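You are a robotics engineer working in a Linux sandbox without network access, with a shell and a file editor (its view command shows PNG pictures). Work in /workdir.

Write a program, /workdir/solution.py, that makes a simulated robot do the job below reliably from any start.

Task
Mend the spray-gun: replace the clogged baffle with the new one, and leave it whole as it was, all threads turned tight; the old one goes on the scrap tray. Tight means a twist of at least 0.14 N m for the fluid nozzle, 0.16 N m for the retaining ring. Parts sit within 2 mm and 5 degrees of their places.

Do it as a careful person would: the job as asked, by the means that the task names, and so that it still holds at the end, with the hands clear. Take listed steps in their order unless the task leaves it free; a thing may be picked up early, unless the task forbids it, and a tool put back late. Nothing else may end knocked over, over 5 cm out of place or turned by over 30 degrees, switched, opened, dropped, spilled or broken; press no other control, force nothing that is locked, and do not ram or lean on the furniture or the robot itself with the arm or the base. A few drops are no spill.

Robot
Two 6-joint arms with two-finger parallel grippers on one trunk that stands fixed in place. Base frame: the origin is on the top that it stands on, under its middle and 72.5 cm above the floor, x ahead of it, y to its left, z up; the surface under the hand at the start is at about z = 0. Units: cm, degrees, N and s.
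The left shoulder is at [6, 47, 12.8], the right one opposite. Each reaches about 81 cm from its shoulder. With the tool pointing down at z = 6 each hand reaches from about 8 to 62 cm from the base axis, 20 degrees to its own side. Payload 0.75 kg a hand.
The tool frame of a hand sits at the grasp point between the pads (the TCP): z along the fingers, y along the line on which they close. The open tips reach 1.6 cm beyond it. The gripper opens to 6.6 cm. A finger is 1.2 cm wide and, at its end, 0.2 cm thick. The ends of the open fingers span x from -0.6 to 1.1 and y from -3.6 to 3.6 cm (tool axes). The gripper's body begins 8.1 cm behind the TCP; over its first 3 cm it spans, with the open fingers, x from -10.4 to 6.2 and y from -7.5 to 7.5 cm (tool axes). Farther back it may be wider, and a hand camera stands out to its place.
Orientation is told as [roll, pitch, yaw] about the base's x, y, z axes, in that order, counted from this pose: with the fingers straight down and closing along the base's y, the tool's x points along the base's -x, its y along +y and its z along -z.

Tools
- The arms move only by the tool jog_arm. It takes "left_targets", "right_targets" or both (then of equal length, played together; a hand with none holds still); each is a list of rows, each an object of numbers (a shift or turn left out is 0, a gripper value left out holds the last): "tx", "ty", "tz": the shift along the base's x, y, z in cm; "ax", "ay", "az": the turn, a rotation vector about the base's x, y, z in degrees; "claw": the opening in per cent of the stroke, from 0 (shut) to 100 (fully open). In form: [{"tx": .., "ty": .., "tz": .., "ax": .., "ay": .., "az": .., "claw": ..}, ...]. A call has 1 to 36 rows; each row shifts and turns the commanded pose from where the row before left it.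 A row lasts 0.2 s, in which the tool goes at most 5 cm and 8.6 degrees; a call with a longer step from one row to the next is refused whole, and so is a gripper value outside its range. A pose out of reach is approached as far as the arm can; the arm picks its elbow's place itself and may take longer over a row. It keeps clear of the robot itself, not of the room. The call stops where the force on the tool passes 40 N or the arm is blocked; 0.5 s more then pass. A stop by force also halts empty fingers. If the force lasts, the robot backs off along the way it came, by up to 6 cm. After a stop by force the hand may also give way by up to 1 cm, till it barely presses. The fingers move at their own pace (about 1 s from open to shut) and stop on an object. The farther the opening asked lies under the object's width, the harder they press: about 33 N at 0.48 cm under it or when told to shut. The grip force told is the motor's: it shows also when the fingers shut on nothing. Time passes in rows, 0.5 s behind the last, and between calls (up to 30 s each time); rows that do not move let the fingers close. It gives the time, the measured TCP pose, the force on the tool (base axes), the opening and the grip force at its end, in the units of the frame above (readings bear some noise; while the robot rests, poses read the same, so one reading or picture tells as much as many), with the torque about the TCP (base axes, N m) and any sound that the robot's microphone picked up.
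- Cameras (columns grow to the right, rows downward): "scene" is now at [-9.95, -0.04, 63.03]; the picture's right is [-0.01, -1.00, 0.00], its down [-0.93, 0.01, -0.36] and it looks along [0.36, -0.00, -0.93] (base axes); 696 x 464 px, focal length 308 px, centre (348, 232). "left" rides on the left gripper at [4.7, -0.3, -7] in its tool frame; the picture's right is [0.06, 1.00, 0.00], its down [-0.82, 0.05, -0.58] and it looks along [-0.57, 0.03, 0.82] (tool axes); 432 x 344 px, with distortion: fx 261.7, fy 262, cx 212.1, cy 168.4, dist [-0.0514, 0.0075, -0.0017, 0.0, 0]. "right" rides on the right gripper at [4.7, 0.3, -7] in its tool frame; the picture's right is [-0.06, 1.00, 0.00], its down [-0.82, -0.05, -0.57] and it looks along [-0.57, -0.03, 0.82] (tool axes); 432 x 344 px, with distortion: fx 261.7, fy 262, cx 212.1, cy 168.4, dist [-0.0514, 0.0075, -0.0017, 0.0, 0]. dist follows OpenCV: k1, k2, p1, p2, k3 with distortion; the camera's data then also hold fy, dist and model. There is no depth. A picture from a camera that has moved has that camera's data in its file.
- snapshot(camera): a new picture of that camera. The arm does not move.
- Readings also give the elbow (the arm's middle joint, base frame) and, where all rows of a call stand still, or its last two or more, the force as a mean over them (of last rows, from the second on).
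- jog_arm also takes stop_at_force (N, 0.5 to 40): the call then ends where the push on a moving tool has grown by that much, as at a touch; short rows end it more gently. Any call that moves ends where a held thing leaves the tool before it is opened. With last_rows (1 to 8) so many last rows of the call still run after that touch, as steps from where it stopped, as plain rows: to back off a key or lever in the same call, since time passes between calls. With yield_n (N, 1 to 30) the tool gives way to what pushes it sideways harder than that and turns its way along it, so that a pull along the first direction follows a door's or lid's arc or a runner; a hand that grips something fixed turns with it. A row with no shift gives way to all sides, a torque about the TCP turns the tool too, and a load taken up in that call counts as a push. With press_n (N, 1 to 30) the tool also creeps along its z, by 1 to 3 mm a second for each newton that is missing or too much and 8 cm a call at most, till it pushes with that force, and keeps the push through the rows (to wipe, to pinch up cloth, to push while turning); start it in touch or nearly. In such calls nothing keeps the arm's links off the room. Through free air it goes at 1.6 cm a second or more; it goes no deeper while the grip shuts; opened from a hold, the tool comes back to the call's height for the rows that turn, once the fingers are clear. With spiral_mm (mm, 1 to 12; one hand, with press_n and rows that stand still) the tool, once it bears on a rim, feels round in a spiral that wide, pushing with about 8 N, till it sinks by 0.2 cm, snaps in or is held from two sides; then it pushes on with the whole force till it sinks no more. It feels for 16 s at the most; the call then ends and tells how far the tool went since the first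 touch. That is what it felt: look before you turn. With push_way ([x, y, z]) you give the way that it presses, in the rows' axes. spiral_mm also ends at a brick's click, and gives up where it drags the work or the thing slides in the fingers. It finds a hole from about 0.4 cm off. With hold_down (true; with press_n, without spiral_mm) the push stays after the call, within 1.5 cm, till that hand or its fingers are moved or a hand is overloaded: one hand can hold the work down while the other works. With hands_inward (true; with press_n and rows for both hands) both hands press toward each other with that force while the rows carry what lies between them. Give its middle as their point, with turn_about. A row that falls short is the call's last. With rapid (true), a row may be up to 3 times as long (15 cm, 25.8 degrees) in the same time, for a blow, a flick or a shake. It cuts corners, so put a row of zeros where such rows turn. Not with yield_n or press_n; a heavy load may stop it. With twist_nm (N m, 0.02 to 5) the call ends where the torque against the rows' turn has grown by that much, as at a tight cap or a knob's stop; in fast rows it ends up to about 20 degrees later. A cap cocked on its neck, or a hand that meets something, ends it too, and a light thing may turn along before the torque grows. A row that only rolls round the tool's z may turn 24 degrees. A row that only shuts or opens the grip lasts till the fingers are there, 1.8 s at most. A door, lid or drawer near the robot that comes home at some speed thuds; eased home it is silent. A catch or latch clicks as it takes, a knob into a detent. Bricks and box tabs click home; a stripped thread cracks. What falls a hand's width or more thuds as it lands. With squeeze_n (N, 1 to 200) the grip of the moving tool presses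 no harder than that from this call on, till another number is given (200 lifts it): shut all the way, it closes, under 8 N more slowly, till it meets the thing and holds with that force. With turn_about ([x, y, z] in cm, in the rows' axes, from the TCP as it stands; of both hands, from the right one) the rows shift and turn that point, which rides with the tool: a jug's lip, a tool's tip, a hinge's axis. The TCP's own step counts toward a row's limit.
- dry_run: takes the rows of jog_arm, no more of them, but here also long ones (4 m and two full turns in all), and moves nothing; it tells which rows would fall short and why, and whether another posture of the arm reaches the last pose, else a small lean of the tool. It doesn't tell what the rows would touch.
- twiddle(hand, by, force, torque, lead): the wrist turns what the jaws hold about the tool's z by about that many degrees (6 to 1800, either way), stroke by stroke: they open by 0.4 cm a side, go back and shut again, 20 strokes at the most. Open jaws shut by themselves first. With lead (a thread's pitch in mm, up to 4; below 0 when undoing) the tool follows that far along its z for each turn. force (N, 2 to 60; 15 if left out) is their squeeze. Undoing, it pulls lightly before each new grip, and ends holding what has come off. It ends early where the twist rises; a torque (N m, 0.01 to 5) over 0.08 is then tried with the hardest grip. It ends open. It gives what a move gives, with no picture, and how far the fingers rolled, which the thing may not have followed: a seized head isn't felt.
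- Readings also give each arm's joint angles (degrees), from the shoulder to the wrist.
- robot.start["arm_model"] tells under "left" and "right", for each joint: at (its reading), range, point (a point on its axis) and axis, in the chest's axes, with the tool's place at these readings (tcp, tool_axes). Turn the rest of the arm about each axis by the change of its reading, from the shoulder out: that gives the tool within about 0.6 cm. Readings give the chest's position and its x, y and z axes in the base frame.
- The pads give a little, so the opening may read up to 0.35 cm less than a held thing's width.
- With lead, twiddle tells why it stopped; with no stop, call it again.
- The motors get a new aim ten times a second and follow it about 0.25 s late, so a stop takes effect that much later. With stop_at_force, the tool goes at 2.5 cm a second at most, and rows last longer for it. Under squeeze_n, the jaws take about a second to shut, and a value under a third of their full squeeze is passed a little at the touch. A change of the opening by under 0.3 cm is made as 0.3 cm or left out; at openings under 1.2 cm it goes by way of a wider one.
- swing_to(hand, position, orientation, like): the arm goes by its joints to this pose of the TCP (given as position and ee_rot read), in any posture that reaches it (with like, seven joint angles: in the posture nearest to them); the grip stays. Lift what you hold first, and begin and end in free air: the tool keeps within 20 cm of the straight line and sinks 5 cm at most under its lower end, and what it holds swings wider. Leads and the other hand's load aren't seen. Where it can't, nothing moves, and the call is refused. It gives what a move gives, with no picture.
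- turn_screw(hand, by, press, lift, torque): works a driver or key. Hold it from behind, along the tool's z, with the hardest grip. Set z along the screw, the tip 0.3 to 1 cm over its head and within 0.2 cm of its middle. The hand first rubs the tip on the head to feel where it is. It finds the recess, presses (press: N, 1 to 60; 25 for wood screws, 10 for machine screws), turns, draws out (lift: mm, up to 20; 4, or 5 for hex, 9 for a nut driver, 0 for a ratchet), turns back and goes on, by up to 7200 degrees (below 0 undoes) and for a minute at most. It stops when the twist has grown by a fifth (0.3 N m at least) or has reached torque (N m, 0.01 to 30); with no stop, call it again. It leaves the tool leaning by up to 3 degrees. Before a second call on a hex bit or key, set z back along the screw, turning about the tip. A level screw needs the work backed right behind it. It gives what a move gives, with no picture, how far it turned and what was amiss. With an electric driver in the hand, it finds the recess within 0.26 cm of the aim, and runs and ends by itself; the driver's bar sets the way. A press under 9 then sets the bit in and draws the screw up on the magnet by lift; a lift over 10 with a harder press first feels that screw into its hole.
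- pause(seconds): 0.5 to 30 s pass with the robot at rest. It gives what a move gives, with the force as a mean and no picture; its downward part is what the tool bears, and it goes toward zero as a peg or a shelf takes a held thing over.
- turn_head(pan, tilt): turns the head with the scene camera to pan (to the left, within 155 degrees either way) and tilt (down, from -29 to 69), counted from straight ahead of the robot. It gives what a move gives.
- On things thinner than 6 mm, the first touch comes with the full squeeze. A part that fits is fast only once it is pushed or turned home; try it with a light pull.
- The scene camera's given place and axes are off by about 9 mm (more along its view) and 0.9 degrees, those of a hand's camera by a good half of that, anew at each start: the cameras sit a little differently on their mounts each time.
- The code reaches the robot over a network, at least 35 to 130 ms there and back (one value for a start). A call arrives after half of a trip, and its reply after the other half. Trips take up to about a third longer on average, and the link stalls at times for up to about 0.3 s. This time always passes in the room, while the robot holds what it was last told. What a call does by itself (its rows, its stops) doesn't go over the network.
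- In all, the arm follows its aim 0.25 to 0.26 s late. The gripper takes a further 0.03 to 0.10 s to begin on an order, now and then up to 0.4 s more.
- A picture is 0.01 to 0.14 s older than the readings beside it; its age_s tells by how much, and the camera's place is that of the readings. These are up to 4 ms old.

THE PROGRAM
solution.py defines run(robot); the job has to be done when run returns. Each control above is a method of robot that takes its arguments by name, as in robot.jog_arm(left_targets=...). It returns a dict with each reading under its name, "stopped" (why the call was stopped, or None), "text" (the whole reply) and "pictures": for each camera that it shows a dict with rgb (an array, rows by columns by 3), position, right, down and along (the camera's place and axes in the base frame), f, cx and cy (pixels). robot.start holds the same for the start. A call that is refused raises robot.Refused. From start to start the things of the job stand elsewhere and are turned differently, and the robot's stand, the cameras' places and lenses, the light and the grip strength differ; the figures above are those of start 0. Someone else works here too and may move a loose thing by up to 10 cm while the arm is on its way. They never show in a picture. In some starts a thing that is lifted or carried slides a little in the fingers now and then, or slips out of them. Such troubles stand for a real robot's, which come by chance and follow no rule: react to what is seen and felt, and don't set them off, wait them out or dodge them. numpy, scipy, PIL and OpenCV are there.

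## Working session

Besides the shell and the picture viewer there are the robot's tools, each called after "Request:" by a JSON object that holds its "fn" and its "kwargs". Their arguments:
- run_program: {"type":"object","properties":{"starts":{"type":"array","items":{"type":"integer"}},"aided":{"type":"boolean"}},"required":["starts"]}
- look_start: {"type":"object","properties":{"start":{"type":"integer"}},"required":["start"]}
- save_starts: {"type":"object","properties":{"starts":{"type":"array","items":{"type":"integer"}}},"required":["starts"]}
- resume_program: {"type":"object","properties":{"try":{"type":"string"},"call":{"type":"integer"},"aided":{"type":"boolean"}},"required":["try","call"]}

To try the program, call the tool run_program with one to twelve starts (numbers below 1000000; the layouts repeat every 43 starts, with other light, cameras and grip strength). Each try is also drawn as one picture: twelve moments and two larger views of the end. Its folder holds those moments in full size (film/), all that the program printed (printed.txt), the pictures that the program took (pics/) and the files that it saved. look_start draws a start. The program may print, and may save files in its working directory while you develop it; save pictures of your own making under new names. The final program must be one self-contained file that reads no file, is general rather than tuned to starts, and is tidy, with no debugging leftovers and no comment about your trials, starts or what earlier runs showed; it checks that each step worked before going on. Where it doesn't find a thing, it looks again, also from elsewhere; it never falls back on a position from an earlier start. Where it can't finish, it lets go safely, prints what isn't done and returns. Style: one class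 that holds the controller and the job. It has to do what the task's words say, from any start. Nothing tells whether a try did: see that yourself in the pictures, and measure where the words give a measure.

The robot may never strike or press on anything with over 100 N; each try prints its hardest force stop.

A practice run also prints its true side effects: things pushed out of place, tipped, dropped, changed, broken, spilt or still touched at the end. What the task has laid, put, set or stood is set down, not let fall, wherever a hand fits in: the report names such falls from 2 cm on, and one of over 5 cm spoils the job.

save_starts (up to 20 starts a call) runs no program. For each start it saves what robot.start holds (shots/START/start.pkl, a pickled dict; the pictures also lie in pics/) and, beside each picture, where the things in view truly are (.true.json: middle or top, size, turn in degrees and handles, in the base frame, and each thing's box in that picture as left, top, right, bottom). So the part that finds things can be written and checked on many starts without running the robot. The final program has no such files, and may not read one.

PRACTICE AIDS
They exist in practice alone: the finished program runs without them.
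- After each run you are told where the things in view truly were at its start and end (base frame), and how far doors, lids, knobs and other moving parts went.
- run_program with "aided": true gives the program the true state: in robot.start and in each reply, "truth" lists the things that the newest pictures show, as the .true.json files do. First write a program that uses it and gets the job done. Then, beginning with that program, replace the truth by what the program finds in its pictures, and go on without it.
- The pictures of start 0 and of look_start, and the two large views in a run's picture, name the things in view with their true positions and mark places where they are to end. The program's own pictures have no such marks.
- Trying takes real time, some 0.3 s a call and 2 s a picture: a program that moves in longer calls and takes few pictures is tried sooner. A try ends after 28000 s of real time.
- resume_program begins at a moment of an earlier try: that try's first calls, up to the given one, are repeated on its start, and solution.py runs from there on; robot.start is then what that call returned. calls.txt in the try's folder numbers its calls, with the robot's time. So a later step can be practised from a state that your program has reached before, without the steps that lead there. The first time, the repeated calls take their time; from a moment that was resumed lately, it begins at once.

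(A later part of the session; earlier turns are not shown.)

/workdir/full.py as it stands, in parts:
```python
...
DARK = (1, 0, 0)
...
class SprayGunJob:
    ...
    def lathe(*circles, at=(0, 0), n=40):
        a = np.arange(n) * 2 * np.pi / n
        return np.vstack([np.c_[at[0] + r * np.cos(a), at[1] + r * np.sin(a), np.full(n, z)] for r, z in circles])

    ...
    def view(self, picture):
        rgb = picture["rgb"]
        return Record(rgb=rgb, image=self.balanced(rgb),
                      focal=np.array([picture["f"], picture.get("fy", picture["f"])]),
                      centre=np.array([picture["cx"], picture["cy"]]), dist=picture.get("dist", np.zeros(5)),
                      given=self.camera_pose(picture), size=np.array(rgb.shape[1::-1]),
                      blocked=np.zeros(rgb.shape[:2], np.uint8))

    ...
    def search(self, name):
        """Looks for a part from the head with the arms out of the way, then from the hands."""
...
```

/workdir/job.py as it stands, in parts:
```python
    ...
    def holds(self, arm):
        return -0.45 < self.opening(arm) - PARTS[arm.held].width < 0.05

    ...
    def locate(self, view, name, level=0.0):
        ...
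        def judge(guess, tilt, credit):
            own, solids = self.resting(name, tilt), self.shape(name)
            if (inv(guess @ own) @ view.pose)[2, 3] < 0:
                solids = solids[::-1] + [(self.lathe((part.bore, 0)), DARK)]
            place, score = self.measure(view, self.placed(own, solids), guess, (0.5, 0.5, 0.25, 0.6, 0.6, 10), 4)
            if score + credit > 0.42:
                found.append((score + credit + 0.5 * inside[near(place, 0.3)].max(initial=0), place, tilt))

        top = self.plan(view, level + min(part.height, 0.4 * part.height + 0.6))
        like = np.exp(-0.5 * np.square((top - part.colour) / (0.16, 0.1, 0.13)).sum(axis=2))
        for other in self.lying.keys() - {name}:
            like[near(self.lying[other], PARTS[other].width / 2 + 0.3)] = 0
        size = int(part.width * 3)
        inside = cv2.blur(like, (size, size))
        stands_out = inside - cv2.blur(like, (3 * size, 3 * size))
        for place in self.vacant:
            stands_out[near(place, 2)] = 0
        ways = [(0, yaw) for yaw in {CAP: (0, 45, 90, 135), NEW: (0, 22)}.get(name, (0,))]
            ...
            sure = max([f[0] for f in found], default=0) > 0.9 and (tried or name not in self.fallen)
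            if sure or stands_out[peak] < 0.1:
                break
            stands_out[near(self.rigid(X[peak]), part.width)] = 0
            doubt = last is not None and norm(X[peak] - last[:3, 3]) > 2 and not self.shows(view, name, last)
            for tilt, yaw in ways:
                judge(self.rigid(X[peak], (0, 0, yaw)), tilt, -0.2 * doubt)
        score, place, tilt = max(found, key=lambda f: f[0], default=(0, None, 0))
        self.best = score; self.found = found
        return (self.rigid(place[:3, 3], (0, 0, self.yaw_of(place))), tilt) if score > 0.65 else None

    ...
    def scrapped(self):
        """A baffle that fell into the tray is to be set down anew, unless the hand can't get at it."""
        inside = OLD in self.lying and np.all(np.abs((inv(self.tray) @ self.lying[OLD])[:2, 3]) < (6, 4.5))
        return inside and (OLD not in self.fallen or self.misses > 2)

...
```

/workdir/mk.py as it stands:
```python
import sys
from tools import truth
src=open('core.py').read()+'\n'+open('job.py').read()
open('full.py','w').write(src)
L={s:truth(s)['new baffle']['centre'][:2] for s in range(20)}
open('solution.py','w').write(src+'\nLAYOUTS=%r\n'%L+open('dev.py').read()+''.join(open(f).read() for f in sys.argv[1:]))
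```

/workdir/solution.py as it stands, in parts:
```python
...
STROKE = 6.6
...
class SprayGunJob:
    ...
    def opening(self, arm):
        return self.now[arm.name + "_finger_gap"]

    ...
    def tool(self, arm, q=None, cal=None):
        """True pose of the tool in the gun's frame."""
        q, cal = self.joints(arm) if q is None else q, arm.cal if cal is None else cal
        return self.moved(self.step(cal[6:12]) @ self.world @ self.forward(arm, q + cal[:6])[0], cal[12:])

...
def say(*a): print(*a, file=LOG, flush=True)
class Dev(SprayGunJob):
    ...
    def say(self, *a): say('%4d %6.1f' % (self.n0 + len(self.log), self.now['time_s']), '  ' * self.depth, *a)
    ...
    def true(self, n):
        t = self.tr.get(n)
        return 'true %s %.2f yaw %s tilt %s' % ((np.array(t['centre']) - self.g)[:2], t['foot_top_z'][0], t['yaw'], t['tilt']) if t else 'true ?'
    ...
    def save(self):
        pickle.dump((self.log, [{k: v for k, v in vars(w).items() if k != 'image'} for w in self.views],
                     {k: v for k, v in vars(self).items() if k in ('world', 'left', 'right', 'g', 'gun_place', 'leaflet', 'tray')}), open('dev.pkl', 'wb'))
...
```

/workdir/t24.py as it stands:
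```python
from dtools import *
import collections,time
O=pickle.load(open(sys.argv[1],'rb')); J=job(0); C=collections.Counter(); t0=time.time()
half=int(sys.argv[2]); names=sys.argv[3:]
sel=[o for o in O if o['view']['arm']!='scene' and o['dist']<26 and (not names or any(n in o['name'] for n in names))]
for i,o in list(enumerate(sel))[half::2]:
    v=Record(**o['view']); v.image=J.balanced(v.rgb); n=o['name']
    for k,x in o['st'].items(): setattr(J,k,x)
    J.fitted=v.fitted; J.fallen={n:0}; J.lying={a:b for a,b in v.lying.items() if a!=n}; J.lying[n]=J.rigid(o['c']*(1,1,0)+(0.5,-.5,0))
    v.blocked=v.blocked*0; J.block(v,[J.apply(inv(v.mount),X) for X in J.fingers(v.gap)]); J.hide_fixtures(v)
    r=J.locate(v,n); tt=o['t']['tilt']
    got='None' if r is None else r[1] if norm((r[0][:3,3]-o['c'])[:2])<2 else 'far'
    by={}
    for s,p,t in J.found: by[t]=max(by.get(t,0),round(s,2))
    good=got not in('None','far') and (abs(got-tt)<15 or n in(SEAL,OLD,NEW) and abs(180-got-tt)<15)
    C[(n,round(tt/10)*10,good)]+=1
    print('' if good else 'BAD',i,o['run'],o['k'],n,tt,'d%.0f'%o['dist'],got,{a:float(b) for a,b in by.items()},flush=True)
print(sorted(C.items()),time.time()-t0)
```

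View /workdir/tmp/a.png

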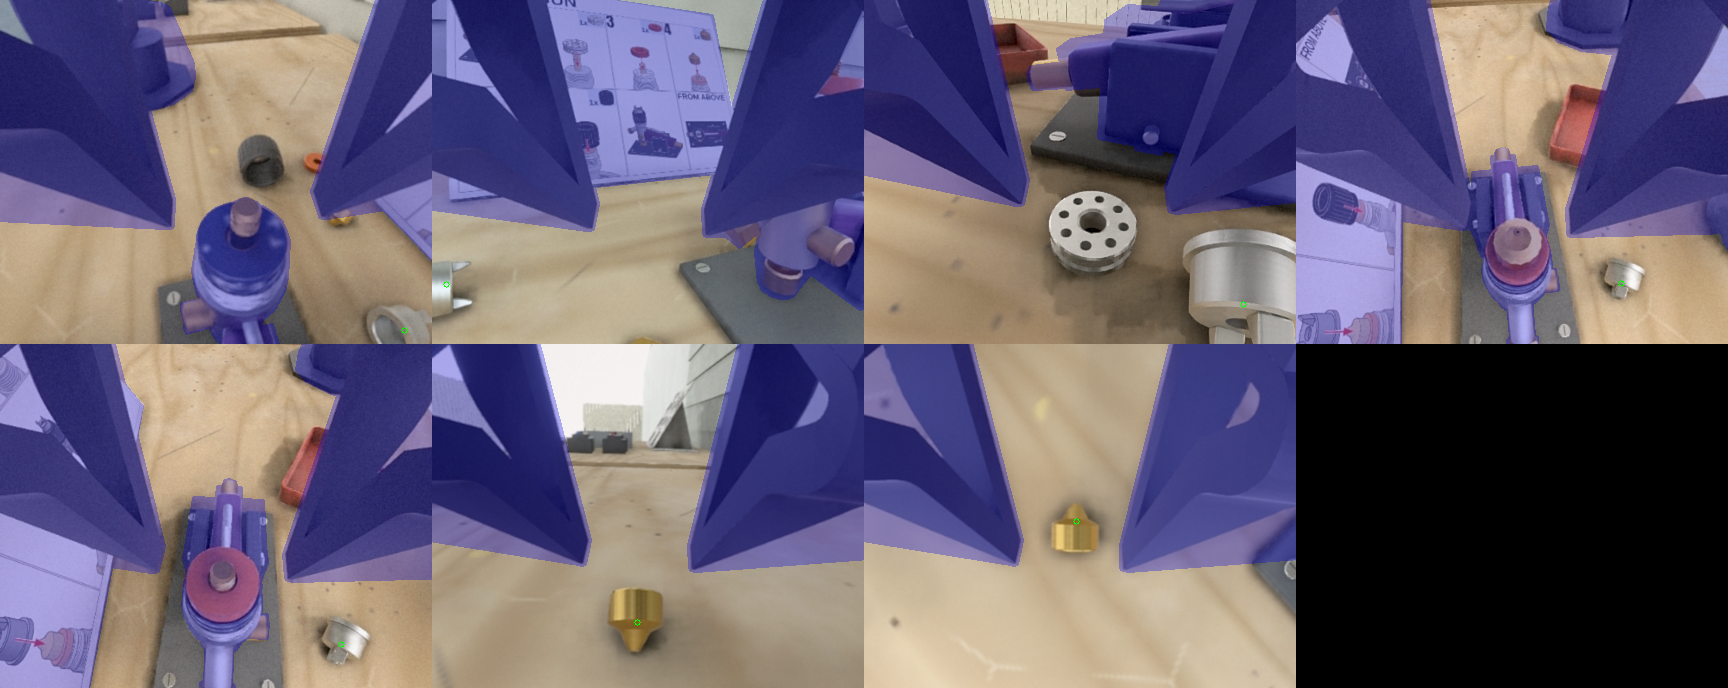

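```bash
cd /workdir; python3 - <<'E'
j=open('job.py').read()
def rep(s,a,b):
    assert s.count(a)==1,(a,s.count(a)); return s.replace(a,b)
j=rep(j,'''            if (inv(guess @ own) @ view.pose)[2, 3] < 0:
                solids = solids[::-1] + [(self.lathe((part.bore, 0)), DARK)]
''','''            eye = (inv(guess @ own) @ view.pose)[:3, 3] - (0, 0, part.waist)
            if eye[2] < 0:
                solids = solids[::-1] + [(self.lathe((part.bore, 0)), DARK)]
            if tilt and abs(eye[2]) < 0.25 * norm(eye):
                solids = [solid for solid in solids if np.ptp(solid[0][:, 2])]
''')
j=rep(j,'''/ (0.16, 0.1, 0.13)).sum(axis=2))''','''/ (0.25 if name in self.fallen else 0.16, 0.1, 0.13)).sum(axis=2))''')
open('job.py','w').write(j)
E
(python3 t24.py tmp/fall.pkl 0 > tmp/o0.txt & python3 t24.py tmp/fall.pkl 1 > tmp/o1.txt; wait); grep -h "BAD\|^\[" tmp/o0.txt tmp/o1.txt | sort -k5,6 | cut -c1-600; grep -h "nozzle\|cap" tmp/o0.txt | awk 'NR%2' | cut -c1-120
```

```text
[(('air cap', 0, True), 4), (('air cap', 100, False), 1), (('air cap', 100, True), 7), (('fluid nozzle', 0, True), 10), (('fluid nozzle', 90, True), 7), (('fluid nozzle', 130, True), 18), (('retaining ring', 0, True), 1), (('retaining ring', 90, True), 5), (('seal ring', 0, True), 12), (('seal ring', 180, True), 2)] 242.4802544116974
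[(('air cap', 0, True), 8), (('air cap', 100, False), 2), (('air cap', 100, True), 6), (('clogged baffle', 0, True), 1), (('fluid nozzle', 0, True), 9), (('fluid nozzle', 90, True), 8), (('fluid nozzle', 130, True), 16), (('retaining ring', 0, True), 3), (('retaining ring', 90, True), 3), (('seal ring', 0, True), 7), (('seal ring', 180, True), 5)] 328.1767020225525
BAD 1 019_start87 28 air cap 100 d17 None {}
BAD 2 019_start87 33 air cap 100 d7 None {}
BAD 56 019_start92 21 air cap 100 d21 None {}
 0 019_start87 17 air cap 100 d24 97 {97: 0.88, 0: 0.55, 180: 0.54}
 8 019_start87 44 fluid nozzle 130 d25 130 {0: 0.82, 90: 0.81, 130: 0.99}
 12 019_start87 52 fluid nozzle 130 d17 130 {0: 0.71, 130: 1.05}
 16 019_start87 60 fluid nozzle 130 d17 130 {0: 0.64, 130: 1.07}
 20 019_start87 78 fluid nozzle 0 d17 0 {0: 1.1, 130: 0.71}
 26 019_start88 40 fluid nozzle 90 d18 90 {90: 1.16, 130: 0.82}
 32 019_start88 56 fluid nozzle 0 d12 0 {0: 0.97}
 36 019_start88 192 air cap 100 d13 97 {97: 0.9}
 40 019_start90 18 air cap 0 d22 0 {0: 0.93}
 46 019_start90 43 air cap 0 d16 0 {0: 0.94}
 50 019_start90 91 fluid nozzle 90 d13 90 {90: 0.83}
 54 019_start90 161 air cap 0 d10 0 {0: 0.96}
 60 019_start92 43 air cap 100 d15 97 {97: 0.78}
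 64 019_start92 50 fluid nozzle 130 d18 130 {0: 0.67, 130: 1.05}
 68 019_start92 62 fluid nozzle 130 d17 130 {0: 0.75, 130: 1.05}
 74 019_start92 81 fluid nozzle 90 d11 90 {90: 0.74}
 78 019_start92 116 fluid nozzle 0 d11 0 {0: 1.04, 130: 0.71}
 90 019_start95 59 air cap 100 d12 97 {97: 0.91}
 94 019_start97 22 fluid nozzle 90 d25 90 {0: 0.76, 90: 0.96, 130: 0.81}
 104 019_start97 93 fluid nozzle 130 d12 130 {0: 0.68, 130: 0.94}
 108 019_start97 150 fluid nozzle 90 d16 90 {90: 1.01}
 112 019_start97 166 fluid nozzle 0 d9 0 {0: 0.97, 130: 0.75}
 116 019_start97 188 air cap 0 d10 0 {0: 0.91}
 128 019_start98 65 fluid nozzle 130 d17 130 {0: 0.76, 90: 0.69, 130: 1.11}
 132 019_start98 133 fluid nozzle 130 d14 130 {0: 0.77, 90: 0.66, 130: 0.95}
```

```bash
cd /workdir; python3 - <<'E'
j=open('job.py').read()
j=j.replace("        self.best = score; self.found = found\n","")
open('job.py','w').write(j)
E
cat > x3.py <<'E'

class Drop(Dev):
    slips = 0; rng = None; turning = False
    def turn(self, *a, **k):
        self.turning = True
        try: return super().turn(*a, **k)
        finally: self.turning = False
    def call(self, name, **k):
        if self.rng is None: self.rng = np.random.default_rng(int(1000 * abs(self.now['left_ft_force'][0]) + 77 * sum(self.now['left_position']) + SEED) % 100000)
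        for arm in (self.left, self.right):
            rows = k.get(arm.name + '_targets')
            if rows and arm.held and self.holds(arm) and len(rows) >= 4 and not self.turning and self.slips < MOST and not any('claw' in r for r in rows):
                at = self.rng.geometric(RATE) - 1
                if at < len(rows):
                    self.slips += 1
                    at = max(at - 1, 0)
                    rows = [dict(r) for r in rows[:at + 3]]
                    rows[at]['claw'] = 100 * (self.opening(arm) + .7) / STROKE
                    super().call(name, **{arm.name + '_targets': rows})
                    super().call('pause', seconds=1)
                    o = super().call(name, **{arm.name + '_targets': [{'claw': 0}]})
                    super().call('pause', seconds=2); super().call('snapshot', camera='scene')
                    self.say('!! DROP', arm.held, self.tool(arm)[:3, 3], self.fitted, self.opening(arm), self.true(arm.held))
                    return dict(o, stopped='the held thing left the tool')
        return super().call(name, **k)
SEED, MOST, RATE = 1, 4, 1 / 70
def run(robot):
    J = Drop(robot)
    say('layout', J.layout, J.g)
    try:
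        J.run(); print('end', len(J.log), J.slips, J.fitted, J.loose, J.scrapped())
    except Exception as e:
        say(traceback.format_exc()); print('crashed', len(J.log), repr(e))
    finally: J.save()
E
python3 mk.py x3.py; python3 t6.py 0 1; python3 -c "
import ast;ast.parse(open('/workdir/solution.py').read())"; du -sh runs; df -h /workdir | tail -1
```

```text
0 True gun [12.  8.] new [-5. 17.] [ 8 14] -90 ok [-14  10] -90 ok [12  0] -90 ok [-20  16] -90 ok (np.float64(-120.0), 0) (np.float64(-90.0), 0) (np.float64(-90.0), 0) (np.float64(-90.0), 0) (np.float64(-90.0), 0)  7s
1 True gun [12.  4.] new [ 9. -9.] [ 8 14] -90 ok [-10  13] -90 ok [12  6] -90 ok [-2 19] -90 ok (np.float64(-165.0), 15) (np.float64(-90.0), 0) (np.float64(-90.0), 0) (np.float64(-90.0), 0) (np.float64(-90.0), 0)  7s
5.8G	runs
/dev/vda        252G  7.4G   74G  10% /
```

Request:
{"fn": "run_program", "kwargs": {"starts": [106,107,108,109,110,111,112,113,114,115,116,129], "aided": true}}

```text
start 106: the program ran to its end; ended at 402 s after 265 calls; force stops 0; side effects: none; picture: runs/021_start106/film.png
truly, at the start (base frame, cm): new baffle middle [8.2, 14.3, 0.6], turned -61.0 degrees; air cap middle [22.0, 9.0, 15.3], turned -90.0 degrees; retaining ring middle [22.0, 9.0, 12.7], turned -90.0 degrees; scrap tray middle [13.0, -14.9, 1.4], turned 61.0 degrees; leaflet middle [45.6, 2.4, 13.3], turned -94.0 degrees
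truly, at the end (base frame, cm): new baffle middle [8.2, 14.3, 0.6], turned -61.0 degrees; air cap middle [22.0, 9.1, 15.3], turned -91.0 degrees; fluid nozzle middle [22.0, 9.0, 14.8], turned -90.0 degrees; retaining ring middle [22.0, 9.0, 13.3], turned -83.0 degrees; scrap tray middle [13.0, -14.9, 1.4], turned 61.0 degrees
Trying again: the arm was stopped: the held thing left the tool.
Trying again: the fingers didn't get the air cap.
Trying again: the fingers didn't get the air cap.
Trying again: the fingers didn't get the air cap.
Trying again: the fingers didn't get the air cap.
Trying again: the fingers didn't get the air cap.
Trying again: the arm was stopped: the held thing left the tool.
Trying again: the fingers met something.
Trying again: the fingers met something.
Trying again: the fingers met something.
Trying again: the fingers met something.
Trying again: the fingers met something.
Giving up: the fingers met something.
Not done: the clogged baffle isn't on the scrap tray.
Not done: the new baffle isn't on the gun.
Not done: the air cap isn't on the gun.
Not done: the retaining ring isn't on the gun.
end 265 2 ['clogged baffle', 'seal ring', 'fluid nozzle'] False False

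start 107: the program ran to its end; ended at 1037 s after 501 calls; force stops 0; side effects: none; picture: runs/021_start107/film.png
truly, at the start (base frame, cm): new baffle middle [15.6, 19.3, 0.6], turned -6.0 degrees; air cap middle [22.0, 9.0, 15.3], turned -90.0 degrees; fluid nozzle middle [22.0, 9.0, 14.8], turned -90.0 degrees; retaining ring middle [22.0, 9.0, 12.7], turned -90.0 degrees; scrap tray middle [35.0, -16.6, 1.4], turned 49.0 degrees; leaflet middle [48.9, 16.1, 13.3], turned -85.0 degrees
truly, at the end (base frame, cm): new baffle middle [22.0, 9.0, 12.4], turned -1.0 degrees; seal ring middle [22.0, 9.0, 13.4], turned -90.0 degrees; air cap middle [31.4, 30.9, 1.5], turned -43.0 degrees; fluid nozzle middle [22.0, 9.0, 14.9], turned 122.0 degrees; retaining ring middle [20.8, 35.8, 2.4], turned -137.0 degrees; clogged baffle middle [34.7, -16.4, 1.0], turned -108.0 degrees; scrap tray middle [35.0, -16.5, 1.4], turned 49.0 degrees; leaflet middle [49.0, 16.1, 13.3], turned -85.0 degrees
Trying again: the arm was stopped: the held thing left the tool.
Trying again: the arm was stopped: the held thing left the tool.
Trying again: the arm was stopped: the held thing left the tool.
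Trying again: the arm was stopped: the held thing left the tool.
Trying again: the air cap can't be reached.
Trying again: the air cap can't be reached.
Giving up: the air cap can't be reached.
Not done: the air cap isn't on the gun.
Not done: the retaining ring isn't on the gun.
end 501 4 ['new baffle', 'seal ring', 'fluid nozzle'] False True

start 108: the program ran to its end; ended at 867 s after 528 calls; force stops 1, the hardest at 46 N; side effects: none; picture: runs/021_start108/film.png
truly, at the start (base frame, cm): new baffle middle [7.1, 7.1, 0.6], turned 23.0 degrees; air cap middle [22.0, 9.0, 15.3], turned -90.0 degrees; fluid nozzle middle [22.0, 9.0, 14.8], turned -90.0 degrees; retaining ring middle [22.0, 9.0, 12.7], turned -90.0 degrees; scrap tray middle [17.3, -17.9, 1.4], turned 98.0 degrees; leaflet middle [55.3, 18.3, 13.3], turned -99.0 degrees
truly, at the end (base frame, cm): new baffle middle [22.0, 8.9, 12.4], turned 45.0 degrees; seal ring middle [22.0, 9.0, 13.4], turned -98.0 degrees; air cap middle [11.9, 21.2, 1.5], turned -53.0 degrees; fluid nozzle middle [8.2, 35.2, 0.8], turned -111.0 degrees; retaining ring middle [34.1, 16.1, 1.9], turned -44.0 degrees; clogged baffle middle [17.2, -18.2, 1.0], turned -107.0 degrees; scrap tray middle [17.4, -17.8, 1.4], turned 98.0 degrees; leaflet middle [55.3, 18.3, 13.3], turned -99.0 degrees
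Trying again: the arm was stopped: the held thing left the tool.
Trying again: the arm was stopped: stopped in row 25 (left hand): the force on the tool passed its limit at 46 N (the readings are from after the stop); the commanded pose is now the measured one.
Trying again: the arm was stopped: the held thing left the tool.
Trying again: the arm was stopped: stopped in row 17 (left hand): the held thing left the tool; the commanded pose is now the measured one.
Trying again: the arm was stopped: stopped in row 18 (left hand): the held thing left the tool; the commanded pose is now the measured one.
Trying again: the arm was stopped: the held thing left the tool.
Trying again: the arm was stopped: the held thing left the tool.
Trying again: the fluid nozzle can't be reached.
Trying again: the fluid nozzle wasn't found.
Trying again: the fluid nozzle can't be reached.
Trying again: the fluid nozzle wasn't found.
Giving up: the fluid nozzle can't be reached.
Not done: the fluid nozzle isn't on the gun.
Not done: the air cap isn't on the gun.
Not done: the retaining ring isn't on the gun.
end 528 4 ['new baffle', 'seal ring'] False True

start 109: the program ran to its end; ended at 1288 s after 791 calls; force stops 0; side effects: none; picture: runs/021_start109/film.png
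truly, at the start (base frame, cm): new baffle middle [15.5, 22.2, 0.6], turned -115.0 degrees; air cap middle [12.0, 9.0, 15.3], turned -90.0 degrees; retaining ring middle [12.0, 9.0, 12.7], turned -90.0 degrees; scrap tray middle [3.1, -14.4, 1.4], turned -49.0 degrees; leaflet middle [41.8, 18.5, 13.3], turned -97.0 degrees
truly, at the end (base frame, cm): air cap middle [12.0, 9.0, 15.3], turned -90.0 degrees; fluid nozzle middle [12.0, 9.0, 14.8], turned 121.0 degrees; retaining ring middle [12.0, 9.0, 12.7], turned 103.0 degrees; clogged baffle middle [2.9, -14.7, 1.0], turned -107.0 degrees; scrap tray middle [3.1, -14.4, 1.4], turned -49.0 degrees; leaflet middle [41.8, 18.5, 13.3], turned -97.0 degrees
Trying again: the arm was stopped: the held thing left the tool.
Trying again: the arm was stopped: the held thing left the tool.
Trying again: the arm was stopped: the held thing left the tool.
Trying again: the arm was stopped: the held thing left the tool.
end 791 4 ['new baffle', 'seal ring', 'fluid nozzle', 'air cap', 'retaining ring'] False True

start 110: the program ran to its end; ended at 1022 s after 655 calls; force stops 0; side effects: none; picture: runs/021_start110/film.png
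truly, at the start (base frame, cm): new baffle middle [21.2, 31.8, 0.6], turned 4.0 degrees; air cap middle [17.0, 4.0, 15.3], turned -90.0 degrees; retaining ring middle [17.0, 4.0, 12.7], turned -90.0 degrees; scrap tray middle [24.0, -20.5, 1.4], turned -139.0 degrees; leaflet middle [48.7, -2.1, 13.3], turned -75.0 degrees
truly, at the end (base frame, cm): air cap middle [17.0, 4.0, 15.3], turned -90.0 degrees; fluid nozzle middle [17.0, 4.0, 14.9], turned 109.0 degrees; retaining ring middle [17.0, 4.0, 12.7], turned 96.0 degrees; clogged baffle middle [24.3, -20.2, 1.0], turned -109.0 degrees; scrap tray middle [24.0, -20.5, 1.4], turned -139.0 degrees
Trying again: the arm was stopped: the held thing left the tool.
Trying again: the arm was stopped: the held thing left the tool.
Trying again: the fingers met something.
Trying again: the arm was stopped: the held thing left the tool.
end 655 4 ['new baffle', 'seal ring', 'fluid nozzle', 'air cap', 'retaining ring'] False True

start 111: the program ran to its end; ended at 291 s after 183 calls; force stops 0; side effects: none; picture: runs/021_start111/film.png
truly, at the start (base frame, cm): new baffle middle [32.5, -3.4, 0.6], turned -141.0 degrees; air cap middle [22.0, 9.0, 15.3], turned -90.0 degrees; fluid nozzle middle [22.0, 9.0, 14.8], turned -90.0 degrees; retaining ring middle [22.0, 9.0, 12.7], turned -90.0 degrees; scrap tray middle [17.6, -18.1, 1.4], turned -119.0 degrees; leaflet middle [51.9, 22.0, 13.3], turned -75.0 degrees
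truly, at the end (base frame, cm): new baffle middle [32.5, -3.4, 0.6], turned -141.0 degrees; seal ring middle [22.0, 9.0, 13.4], turned -90.0 degrees; air cap middle [22.0, 9.0, 15.3], turned -85.0 degrees; fluid nozzle middle [22.0, 9.0, 14.8], turned -90.0 degrees; retaining ring middle [33.8, 16.1, 1.9], turned 104.0 degrees; clogged baffle middle [22.0, 9.0, 12.4], turned -90.0 degrees; scrap tray middle [17.6, -18.1, 1.4], turned -119.0 degrees; leaflet middle [51.9, 22.0, 13.3], turned -75.0 degrees
Trying again: the arm was stopped: the held thing left the tool.
Trying again: the fingers didn't get the fluid nozzle.
Trying again: the fingers didn't get the fluid nozzle.
Trying again: the fingers didn't get the fluid nozzle.
Trying again: the fingers didn't get the fluid nozzle.
Trying again: the fingers didn't get the fluid nozzle.
Giving up: the fingers didn't get the fluid nozzle.
Not done: the clogged baffle isn't on the scrap tray.
Not done: the new baffle isn't on the gun.
Not done: the air cap isn't on the gun.
Not done: the retaining ring isn't on the gun.
end 183 1 ['clogged baffle', 'seal ring', 'fluid nozzle'] False False

start 112: the program ran to its end; ended at 1125 s after 754 calls; force stops 0; side effects: none; picture: runs/021_start112/film.png
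truly, at the start (base frame, cm): new baffle middle [12.7, 18.7, 0.6], turned 144.0 degrees; air cap middle [22.0, 9.0, 15.3], turned -90.0 degrees; retaining ring middle [22.0, 9.0, 12.7], turned -90.0 degrees; scrap tray middle [15.5, -17.4, 1.4], turned -122.0 degrees; leaflet middle [51.5, 3.3, 13.3], turned -83.0 degrees
truly, at the end (base frame, cm): air cap middle [22.0, 9.0, 15.3], turned 89.0 degrees; fluid nozzle middle [22.0, 9.0, 14.9], turned 123.0 degrees; retaining ring middle [22.0, 9.0, 12.7], turned 90.0 degrees; clogged baffle middle [15.8, -17.4, 1.0], turned 172.0 degrees; scrap tray middle [15.6, -17.3, 1.4], turned -122.0 degrees
Trying again: the arm was stopped: the held thing left the tool.
Trying again: the arm was stopped: the held thing left the tool.
Trying again: the arm was stopped: the held thing left the tool.
Trying again: the fingers met something.
end 754 4 ['new baffle', 'seal ring', 'fluid nozzle', 'air cap', 'retaining ring'] False True

start 113: the program ran to its end; ended at 1123 s after 760 calls; force stops 0; side effects: gun worn was dropped, not set down; picture: runs/021_start113/film.png
truly, at the start (base frame, cm): new baffle middle [16.6, 19.9, 0.6], turned -26.0 degrees; air cap middle [12.0, 9.0, 15.3], turned -90.0 degrees; retaining ring middle [12.0, 9.0, 12.7], turned -90.0 degrees; scrap tray middle [16.6, -18.2, 1.4], turned -54.0 degrees; leaflet middle [42.7, 5.3, 13.3], turned -95.0 degrees
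truly, at the end (base frame, cm): air cap middle [12.0, 9.0, 15.3], turned -89.0 degrees; fluid nozzle middle [12.0, 9.0, 14.8], turned -58.0 degrees; retaining ring middle [12.0, 9.0, 12.7], turned 104.0 degrees; clogged baffle middle [16.6, -18.3, 1.0], turned -52.0 degrees; scrap tray middle [16.6, -18.2, 1.4], turned -54.0 degrees
Trying again: the arm was stopped: the held thing left the tool.
Trying again: the arm was stopped: stopped in row 20 (left hand): the held thing left the tool; the commanded pose is now the measured one.
Trying again: the arm was stopped: stopped in row 18 (left hand): the held thing left the tool; the commanded pose is now the measured one.
Trying again: the arm was stopped: the held thing left the tool.
Trying again: the arm was stopped: the held thing left the tool.
Trying again: the arm was stopped: the held thing left the tool.
end 760 4 ['new baffle', 'seal ring', 'fluid nozzle', 'air cap', 'retaining ring'] False True

start 114: the program ran to its end; ended at 1007 s after 407 calls; force stops 0; side effects: gun distributor on the floor; gun worn was dropped, not set down; picture: runs/021_start114/film.png
truly, at the start (base frame, cm): new baffle middle [9.1, 18.9, 0.6], turned -78.0 degrees; air cap middle [12.0, 9.0, 15.3], turned -90.0 degrees; retaining ring middle [12.0, 9.0, 12.7], turned -90.0 degrees; scrap tray middle [14.6, -16.2, 1.4], turned 150.0 degrees; leaflet middle [39.4, 16.3, 13.3], turned -69.0 degrees
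truly, at the end (base frame, cm): seal ring middle [24.0, 13.0, 0.4], turned -78.0 degrees; air cap middle [25.8, 5.2, 1.5], turned -91.0 degrees; fluid nozzle middle [20.1, 22.0, 1.1], turned 112.0 degrees; retaining ring middle [-2.0, 17.3, 1.9], turned 103.0 degrees; clogged baffle middle [12.7, -13.3, 1.0], turned -99.0 degrees; scrap tray middle [14.6, -16.2, 1.4], turned 150.0 degrees; leaflet middle [39.4, 16.3, 13.3], turned -69.0 degrees
Trying again: the arm was stopped: the held thing left the tool.
Trying again: the arm was stopped: the held thing left the tool.
Trying again: the new baffle can't be reached.
Trying again: the new baffle wasn't found.
Giving up: the new baffle can't be reached.
Not done: the new baffle isn't on the gun.
Not done: the seal ring isn't on the gun.
Not done: the fluid nozzle isn't on the gun.
Not done: the air cap isn't on the gun.
Not done: the retaining ring isn't on the gun.
end 407 2 [] False True

start 115: the program ran to its end; ended at 1027 s after 682 calls; force stops 0; side effects: none; picture: runs/021_start115/film.png
truly, at the start (base frame, cm): new baffle middle [14.8, 22.0, 0.6], turned -64.0 degrees; air cap middle [27.0, 9.0, 15.3], turned -90.0 degrees; fluid nozzle middle [27.0, 9.0, 14.8], turned -90.0 degrees; retaining ring middle [27.0, 9.0, 12.7], turned -90.0 degrees; scrap tray middle [26.3, -16.4, 1.4], turned 47.0 degrees; leaflet middle [59.1, 11.4, 13.3], turned -92.0 degrees
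truly, at the end (base frame, cm): air cap middle [27.0, 9.0, 15.3], turned -89.0 degrees; fluid nozzle middle [27.0, 9.0, 14.8], turned 122.0 degrees; retaining ring middle [27.0, 9.0, 12.7], turned 106.0 degrees; clogged baffle middle [26.1, -16.5, 1.0], turned -108.0 degrees; scrap tray middle [26.3, -16.4, 1.4], turned 47.0 degrees
Trying again: the air cap isn't between the fingers.
Trying again: the arm was stopped: the held thing left the tool.
Trying again: the arm was stopped: the held thing left the tool.
end 682 3 ['new baffle', 'seal ring', 'fluid nozzle', 'air cap', 'retaining ring'] False True

start 116: the program ran to its end; ended at 1190 s after 824 calls; force stops 0; side effects: none; picture: runs/021_start116/film.png
truly, at the start (base frame, cm): new baffle middle [11.0, 25.2, 0.6], turned -87.0 degrees; air cap middle [27.0, 4.0, 15.3], turned -90.0 degrees; fluid nozzle middle [27.0, 4.0, 14.8], turned -90.0 degrees; retaining ring middle [27.0, 4.0, 12.7], turned -90.0 degrees; scrap tray middle [22.7, -20.0, 1.4], turned -20.0 degrees; leaflet middle [58.5, -4.5, 13.3], turned -78.0 degrees
truly, at the end (base frame, cm): air cap middle [27.0, 3.9, 15.3], turned -89.0 degrees; fluid nozzle middle [27.0, 4.0, 14.8], turned 101.0 degrees; retaining ring middle [27.0, 4.0, 12.7], turned 142.0 degrees; clogged baffle middle [22.6, -20.3, 1.0], turned -109.0 degrees; scrap tray middle [22.7, -20.0, 1.4], turned -20.0 degrees
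Trying again: the arm was stopped: the held thing left the tool.
Trying again: the retaining ring isn't between the fingers.
Trying again: the arm was stopped: the held thing left the tool.
Trying again: the retaining ring isn't between the fingers.
Trying again: the arm was stopped: the held thing left the tool.
end 824 3 ['new baffle', 'seal ring', 'fluid nozzle', 'air cap', 'retaining ring'] False True

start 129: the program ran to its end; ended at 1060 s after 634 calls; force stops 0; side effects: none; picture: runs/021_start129/film.png
truly, at the start (base frame, cm): new baffle middle [7.1, 25.7, 0.6], turned 157.0 degrees; air cap middle [12.0, 9.0, 15.3], turned -90.0 degrees; retaining ring middle [12.0, 9.0, 12.7], turned -90.0 degrees; scrap tray middle [20.8, -19.5, 1.4], turned -122.0 degrees; leaflet middle [38.8, 17.1, 13.3], turned -84.0 degrees
truly, at the end (base frame, cm): air cap middle [12.0, 9.0, 15.3], turned -90.0 degrees; fluid nozzle middle [12.0, 9.0, 14.8], turned 108.0 degrees; retaining ring middle [12.0, 9.0, 12.7], turned 130.0 degrees; clogged baffle middle [20.3, -20.1, 1.0], turned -107.0 degrees; scrap tray middle [20.8, -19.5, 1.4], turned -122.0 degrees; leaflet middle [38.9, 17.1, 13.3], turned -85.0 degrees
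Trying again: the arm was stopped: the held thing left the tool.
Trying again: the fingers met something.
Trying again: the fluid nozzle isn't between the fingers.
Trying again: the arm was stopped: the held thing left the tool.
Trying again: the arm was stopped: the held thing left the tool.
Trying again: the retaining ring can't be reached.
end 634 4 ['new baffle', 'seal ring', 'fluid nozzle', 'air cap', 'retaining ring'] False True
```

```bash
cd /workdir; cat > t26.py <<'E'
import sys,re
f,pat=sys.argv[1],sys.argv[2]; before,after=int(sys.argv[3]),int(sys.argv[4])
L=[l.rstrip() for l in open('runs/%s/log.txt'%f) if re.match(r'\s*\d+ +\d+\.\d ',l)]
tr=re.compile(r'find_tray|> survey|trim |> recover')
L=[l for l in L if not tr.search(l)]
hide=sys.argv[5] if len(sys.argv)>5 else 'XXXX'
L=[l for l in L if not re.search(hide,l)]
shown=set()
for i,l in enumerate(L):
    if re.search(pat,l):
        for k in range(max(0,i-before),min(len(L),i+after+1)):
            if k not in shown:
                if k-1 not in shown: print('...')
                shown.add(k); print(re.sub(r' +',' ',re.sub(r'np.float64|np.int64|array| F \[.*?\] Tz \S+','',L[k]))[:200])
E
grep "DROP" runs/021*/log.txt | sed 's/runs.021_start//; s/log.txt//; s/clogged baffle.,/O/; s/new baffle.,/N/; s/.seal ring.,/S/' | cut -c1-190
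```

```text
106/:  76  142.0    !! DROP retaining ring [ 0.04 -0.2  20.55] ['O S 'fluid nozzle', 'air cap'] 0.0 true [0. 0.] 11.40 yaw -86.0 tilt 0
106/: 217  289.3    !! DROP air cap [-0.58 -0.9  19.94] ['O S 'fluid nozzle'] 0.0 true [0.  0.1] 13.80 yaw -91.0 tilt 0
107/:  79  151.2    !! DROP retaining ring [ 8.34 13.93  8.87] ['O S 'fluid nozzle', 'air cap'] 0.0 true [-1.2 26.8] -0.60 yaw -137.0 tilt 91
107/: 100  184.2    !! DROP air cap [ 6.45 10.93 21.89] ['O S 'fluid nozzle'] 0.0 true [ 9.4 21.9] -0.60 yaw -43.0 tilt 100
107/: 186  355.9    !! DROP seal ring [-16.36   7.98  22.25] ['clogged baffle'] 0.0 true [-12.7   5.8] 0.00 yaw -88.0 tilt 0
107/: 208  391.4      !! DROP clogged baffle [-0.07 -0.22 15.42] ['clogged baffle'] 0.93 true [0. 0.] 11.80 yaw -89.0 tilt 0
108/:  81  146.1    !! DROP retaining ring [-0.03 -0.   16.  ] ['O S 'fluid nozzle', 'air cap', 'retaining ring'] 4.52 true [0. 0.] 11.50 yaw -85.0 tilt 0
108/: 217  373.0    !! DROP fluid nozzle [-0.02  0.13 20.02] ['O 'seal ring'] 0.0 true [0. 0.] 14.20 yaw -78.0 tilt 0
108/: 261  448.2    !! DROP fluid nozzle [-0.17  0.29 20.96] ['O 'seal ring'] 0.0 true [-13.8  26.2] -1.00 yaw -111.0 tilt 130
108/: 280  483.2    !! DROP seal ring [-0.06 -0.14 19.78] ['clogged baffle'] 0.0 true [0. 0.] 13.00 yaw -96.0 tilt 0
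109/: 100  173.8    !! DROP air cap [-0.1  -0.12 18.55] ['O S 'fluid nozzle', 'air cap'] 0.0 true [0.  0.1] 13.80 yaw -89.0 tilt 0
109/: 310  464.3    !! DROP new baffle [ 3.59 13.31 18.09] [] 0.0 true [4.  7.9] 0.00 yaw -119.0 tilt 0
109/: 374  706.6  !! DROP new baffle [-2.62  9.6   9.7 ] [] 0.0 true [-2.9  9.9] 0.00 yaw -121.0 tilt 0
109/: 402  767.9    !! DROP new baffle [-2.28  7.64 21.51] [] 0.0 true [-3.2 10. ] 0.00 yaw -120.0 tilt 0
110/:  81  154.9    !! DROP retaining ring [-10.11  11.72   8.69] ['O S 'fluid nozzle', 'air cap'] 0.0 true [-12.8  11.7] 0.00 yaw 111.0 tilt 0
110/: 100  182.7    !! DROP air cap [-0.07 -0.14 21.5 ] ['O S 'fluid nozzle'] 0.0 true [0. 0.] 13.80 yaw -90.0 tilt 0
110/: 124  228.5      !! DROP air cap [ 8.05 13.88  3.61] ['O S 'fluid nozzle'] 2.63 true [ 8.2 14.5] 0.00 yaw -113.0 tilt 0
110/: 304  502.7    !! DROP new baffle [ 3.75 27.49 20.19] [] 0.0 true [ 5.7 27.2] 0.00 yaw 8.0 tilt 0
111/: 105  181.7    !! DROP air cap [-3.63  3.99 21.59] ['O S 'fluid nozzle'] 0.0 true [0.1 0. ] 13.80 yaw -88.0 tilt 0
112/: 249  397.7    !! DROP clogged baffle [ -6.27 -23.73  22.19] [] 0.0 true [ -3.3 -16.4] 0.00 yaw -84.0 tilt 0
112/: 270  431.9    !! DROP new baffle [-9.47  9.84 21.67] [] 0.0 true [-9.3  9.8] 8.10 yaw 144.0 tilt 0
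112/: 505  742.7    !! DROP air cap [11.74  5.79 20.13] ['N S 'fluid nozzle'] 0.0 true [11.8  5.6] 0.00 yaw -114.0 tilt 0
112/: 710 1053.5      !! DROP clogged baffle [ -6.59 -27.04   3.57] ['N S 'fluid nozzle', 'air cap', 'retaining ring'] 0.0 true [ -7.2 -27.2] 0.40 yaw -82.0 tilt 0
113/: 179  306.0    !! DROP fluid nozzle [ 1.97  1.79 21.54] ['O 'seal ring'] 0.0 true [0. 0.] 14.20 yaw -74.0 tilt 0
113/: 291  475.2    !! DROP clogged baffle [  4.18 -27.68  12.45] [] 0.0 true [  5.2 -27.5] 0.40 yaw -99.0 tilt 0
113/: 369  564.9    !! DROP seal ring [12.01 18.86  7.16] ['new baffle'] 0.0 true [16.3 19.1] 0.00 yaw -94.0 tilt 180
113/: 441  655.8  !! DROP fluid nozzle [15.91 11.34 10.32] ['N 'seal ring'] 0.0 true [16.1 12. ] 0.00 yaw -64.0 tilt 0
114/: 251  408.7    !! DROP clogged baffle [  2.43 -25.69  19.66] [] 0.0 true [  0.7 -22.3] 0.40 yaw -99.0 tilt 0
114/: 273  442.5    !! DROP new baffle [ 0.03 -0.14 21.15] [] 0.0 true [-276.7  168.1] -72.50 yaw 142.0 tilt 90
115/: 112  199.7      !! DROP air cap [ 7.94 14.91  5.53] ['O S 'fluid nozzle'] 0.0 true [ 7.6 15. ] 0.00 yaw -91.0 tilt 0
115/: 202  359.7    !! DROP seal ring [ 0.11 -0.38 16.81] ['O 'seal ring'] 0.0 true [0.1 0. ] 13.00 yaw -90.0 tilt 0
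115/: 217  378.1    !! DROP seal ring [ 0.08 -0.35 16.54] ['O 'seal ring'] 0.0 true [0.1 0. ] 13.00 yaw -90.0 tilt 0
116/:  87  157.7    !! DROP retaining ring [-2.18  0.93 21.36] ['O S 'fluid nozzle', 'air cap'] 0.0 true [0. 0.] 11.40 yaw -102.0 tilt 0
116/: 128  232.9    !! DROP retaining ring [ 0.22 -0.   18.13] ['O S 'fluid nozzle', 'air cap', 'retaining ring'] 0.0 true [0. 0.] 11.40 yaw 107.0 tilt 0
116/: 491  715.4  !! DROP fluid nozzle [-0.01 18.5   9.65] ['N 'seal ring'] 0.0 true [ 0.2 19. ] 0.00 yaw 110.0 tilt 0
129/:  76  148.3    !! DROP retaining ring [ 3.24  5.78 21.71] ['O S 'fluid nozzle', 'air cap'] 0.0 true [29.4 41.8] 0.00 yaw -110.0 tilt 0
129/: 170  328.5      !! DROP fluid nozzle [-14.1    9.71   3.1 ] ['O 'seal ring'] 0.93 true [-14.1  10. ] 0.00 yaw 113.0 tilt 0
129/: 193  366.9    !! DROP seal ring [-0.02 -0.01 21.2 ] ['clogged baffle'] 0.0 true [-1.3 18.3] 0.00 yaw -94.0 tilt 0
129/: 253  462.2    !! DROP new baffle [-5.24 16.51  4.99] [] 0.0 true [-5.  16.8] 0.00 yaw 157.0 tilt 0
```

```bash
cd /workdir; python3 t26.py 021_start106 DROP 2 9; python3 t26.py 021_start111 DROP 2 9
```

```text
...
 66 129.3 turn -100 80 -> None p [-0.01 -0.03 13.78] zax [ 0.42 -0.45] yaw 79.4 gap 4.55 33.1
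 70 132.6 comes_free -> True p [-0.06 -0.07 14.43] zax [ 0.62 -0.49] yaw 79.5 gap 4.55 33.1
 76 142.0 !! DROP retaining ring [ 0.04 -0.2 20.55] ['clogged baffle', 'seal ring', 'fluid nozzle', 'air cap'] 0.0 true [0. 0.] 11.40 yaw -86.0 tilt 0
 76 142.0 !! ERROR the arm was stopped: the held thing left the tool
 77 143.3 travel [ 0. 0. 21.5] 6.6 -> None p [ 0.05 -0.16 22.75] zax [ 0.86 -2.01] yaw 79.4 gap 5.77 1.0
 78 143.3 locate 11 left retaining ring 11.4 [0.6, 0.44, 0.43] (([-11.27, 29.87, 11.4 ]), 15, 90) true [0. 0.] 11.40 yaw -86.0 tilt 0
 78 143.3 > search retaining ring
 79 149.7 travel [ 1.25 34.82 30. ] -> None p [ 1.18 34.99 31.41] zax [-1.29 -0.99] yaw 0.1 gap 6.59 0.0
 81 150.8 locate 12 scene new baffle [0.86] (([-13.98, 5.25, 0.01]), 21, 0) true [-13.8 5.3] 0.00 yaw -61.0 tilt 0
 81 150.8 locate 12 scene retaining ring [0.55, 0.47, 0.42] (([ -3.38, -11.5 , 0.01]), -90, 90) true [0. 0.] 11.40 yaw -86.0 tilt 0
 82 153.5 > take_off air cap
 83 157.3 travel [ 0. -0.22 20. ] 4.56 -> None p [ 0. -0.14 19.58] zax [0.19 1.31] yaw -90.2 gap 4.59 0.1
...
 197 268.7 sink_to [ 0. -0.22 16.65] -> None p [ 0.07 -0.17 17.07] zax [ 0.11 -0.04] yaw -90.3 gap 4.4 0.0
 211 280.7 close_on air cap [ 0. 0. 13.8] -> None p [-0.07 -0.38 17.08] zax [ 0.69 -1.63] yaw -89.9 gap 2.89 33.3
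 217 289.3 !! DROP air cap [-0.58 -0.9 19.94] ['clogged baffle', 'seal ring', 'fluid nozzle'] 0.0 true [0. 0.1] 13.80 yaw -91.0 tilt 0
 217 289.3 !! ERROR the arm was stopped: the held thing left the tool
 219 291.6 travel [ 0. 0. 21.5] 6.6 -> None p [-0.02 -0.21 21.22] zax [-0.07 0.12] yaw -88.7 gap 6.59 0.1
 220 291.6 locate 25 left air cap 13.8 [0.41, 0.4, 0.39] None true [0. 0.1] 13.80 yaw -91.0 tilt 0
 220 291.6 > search air cap
 221 312.4 travel [ 1.25 34.82 30. ] -> None p [ 1.03 34.73 30.67] zax [ 1.75 -0.34] yaw -0.4 gap 6.59 0.0
 223 313.4 locate 26 scene new baffle [0.86] (([-13.99, 5.25, 0.01]), 21, 0) true [-13.8 5.3] 0.00 yaw -61.0 tilt 0
 223 313.4 locate 26 scene retaining ring [0.55, 0.54, 0.46] (([ -3.38, -11.36, 0.01]), 90, 90) true [0. 0.] 11.40 yaw -83.0 tilt 0
 223 313.4 locate 26 scene air cap [0.41, 0.4, 0.37] None true [0. 0.1] 13.80 yaw -91.0 tilt 0
 225 325.0 locate 27 scene new baffle [0.84] (([-14.07, 5.74, 0.02]), 21, 0) true [-13.8 5.3] 0.00 yaw -61.0 tilt 0
...
 100 172.3 locate 19 scene retaining ring [0.2, 0.0] None true [11.8 7.1] 0.00 yaw 104.0 tilt 0
 100 172.3 free_spot -> (([-10., 12., 0.]), -90, 0) p [-0.06 -0.01 21.54] zax [0.03 0.65] yaw -90.0 gap 2.88 33.3
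 105 181.7 !! DROP air cap [-3.63 3.99 21.59] ['clogged baffle', 'seal ring', 'fluid nozzle'] 0.0 true [0.1 0. ] 13.80 yaw -88.0 tilt 0
 105 181.7 !! ERROR the arm was stopped: the held thing left the tool
 106 183.3 travel [ 0. 0. 21.5] 6.6 -> None p [-0.03 0.25 22.3 ] zax [ 0.72 -1.39] yaw -89.8 gap 6.55 0.0
 107 183.3 locate 20 left air cap 13.8 [0.43, 0.42, 0.41] (([ -8.18, -34.8 , 13.83]), 177, 97) true [0.1 0. ] 13.80 yaw -88.0 tilt 0
 107 183.3 > search air cap
 108 200.1 travel [ 1.56 35.02 30. ] -> None p [ 1.59 35.12 30.96] zax [1.71 0.21] yaw -0.2 gap 6.55 0.1
 110 201.2 locate 21 scene new baffle [0.8] (([ 10.47, -12.68, 0.01]), 24, 0) true [ 10.5 -12.4] 0.00 yaw -141.0 tilt 0
 110 201.2 locate 21 scene retaining ring [0.82] (([12.15, 7.2 , -0.31]), 10, 0) true [11.8 7.1] 0.00 yaw 104.0 tilt 0
 110 201.2 locate 21 scene air cap [0.49, 0.46, 0.43] (([ -4.14, -12.29, 0.06]), 85, 97) true [0.1 0. ] 13.80 yaw -88.0 tilt 0
 111 212.3 > take_off fluid nozzle
```

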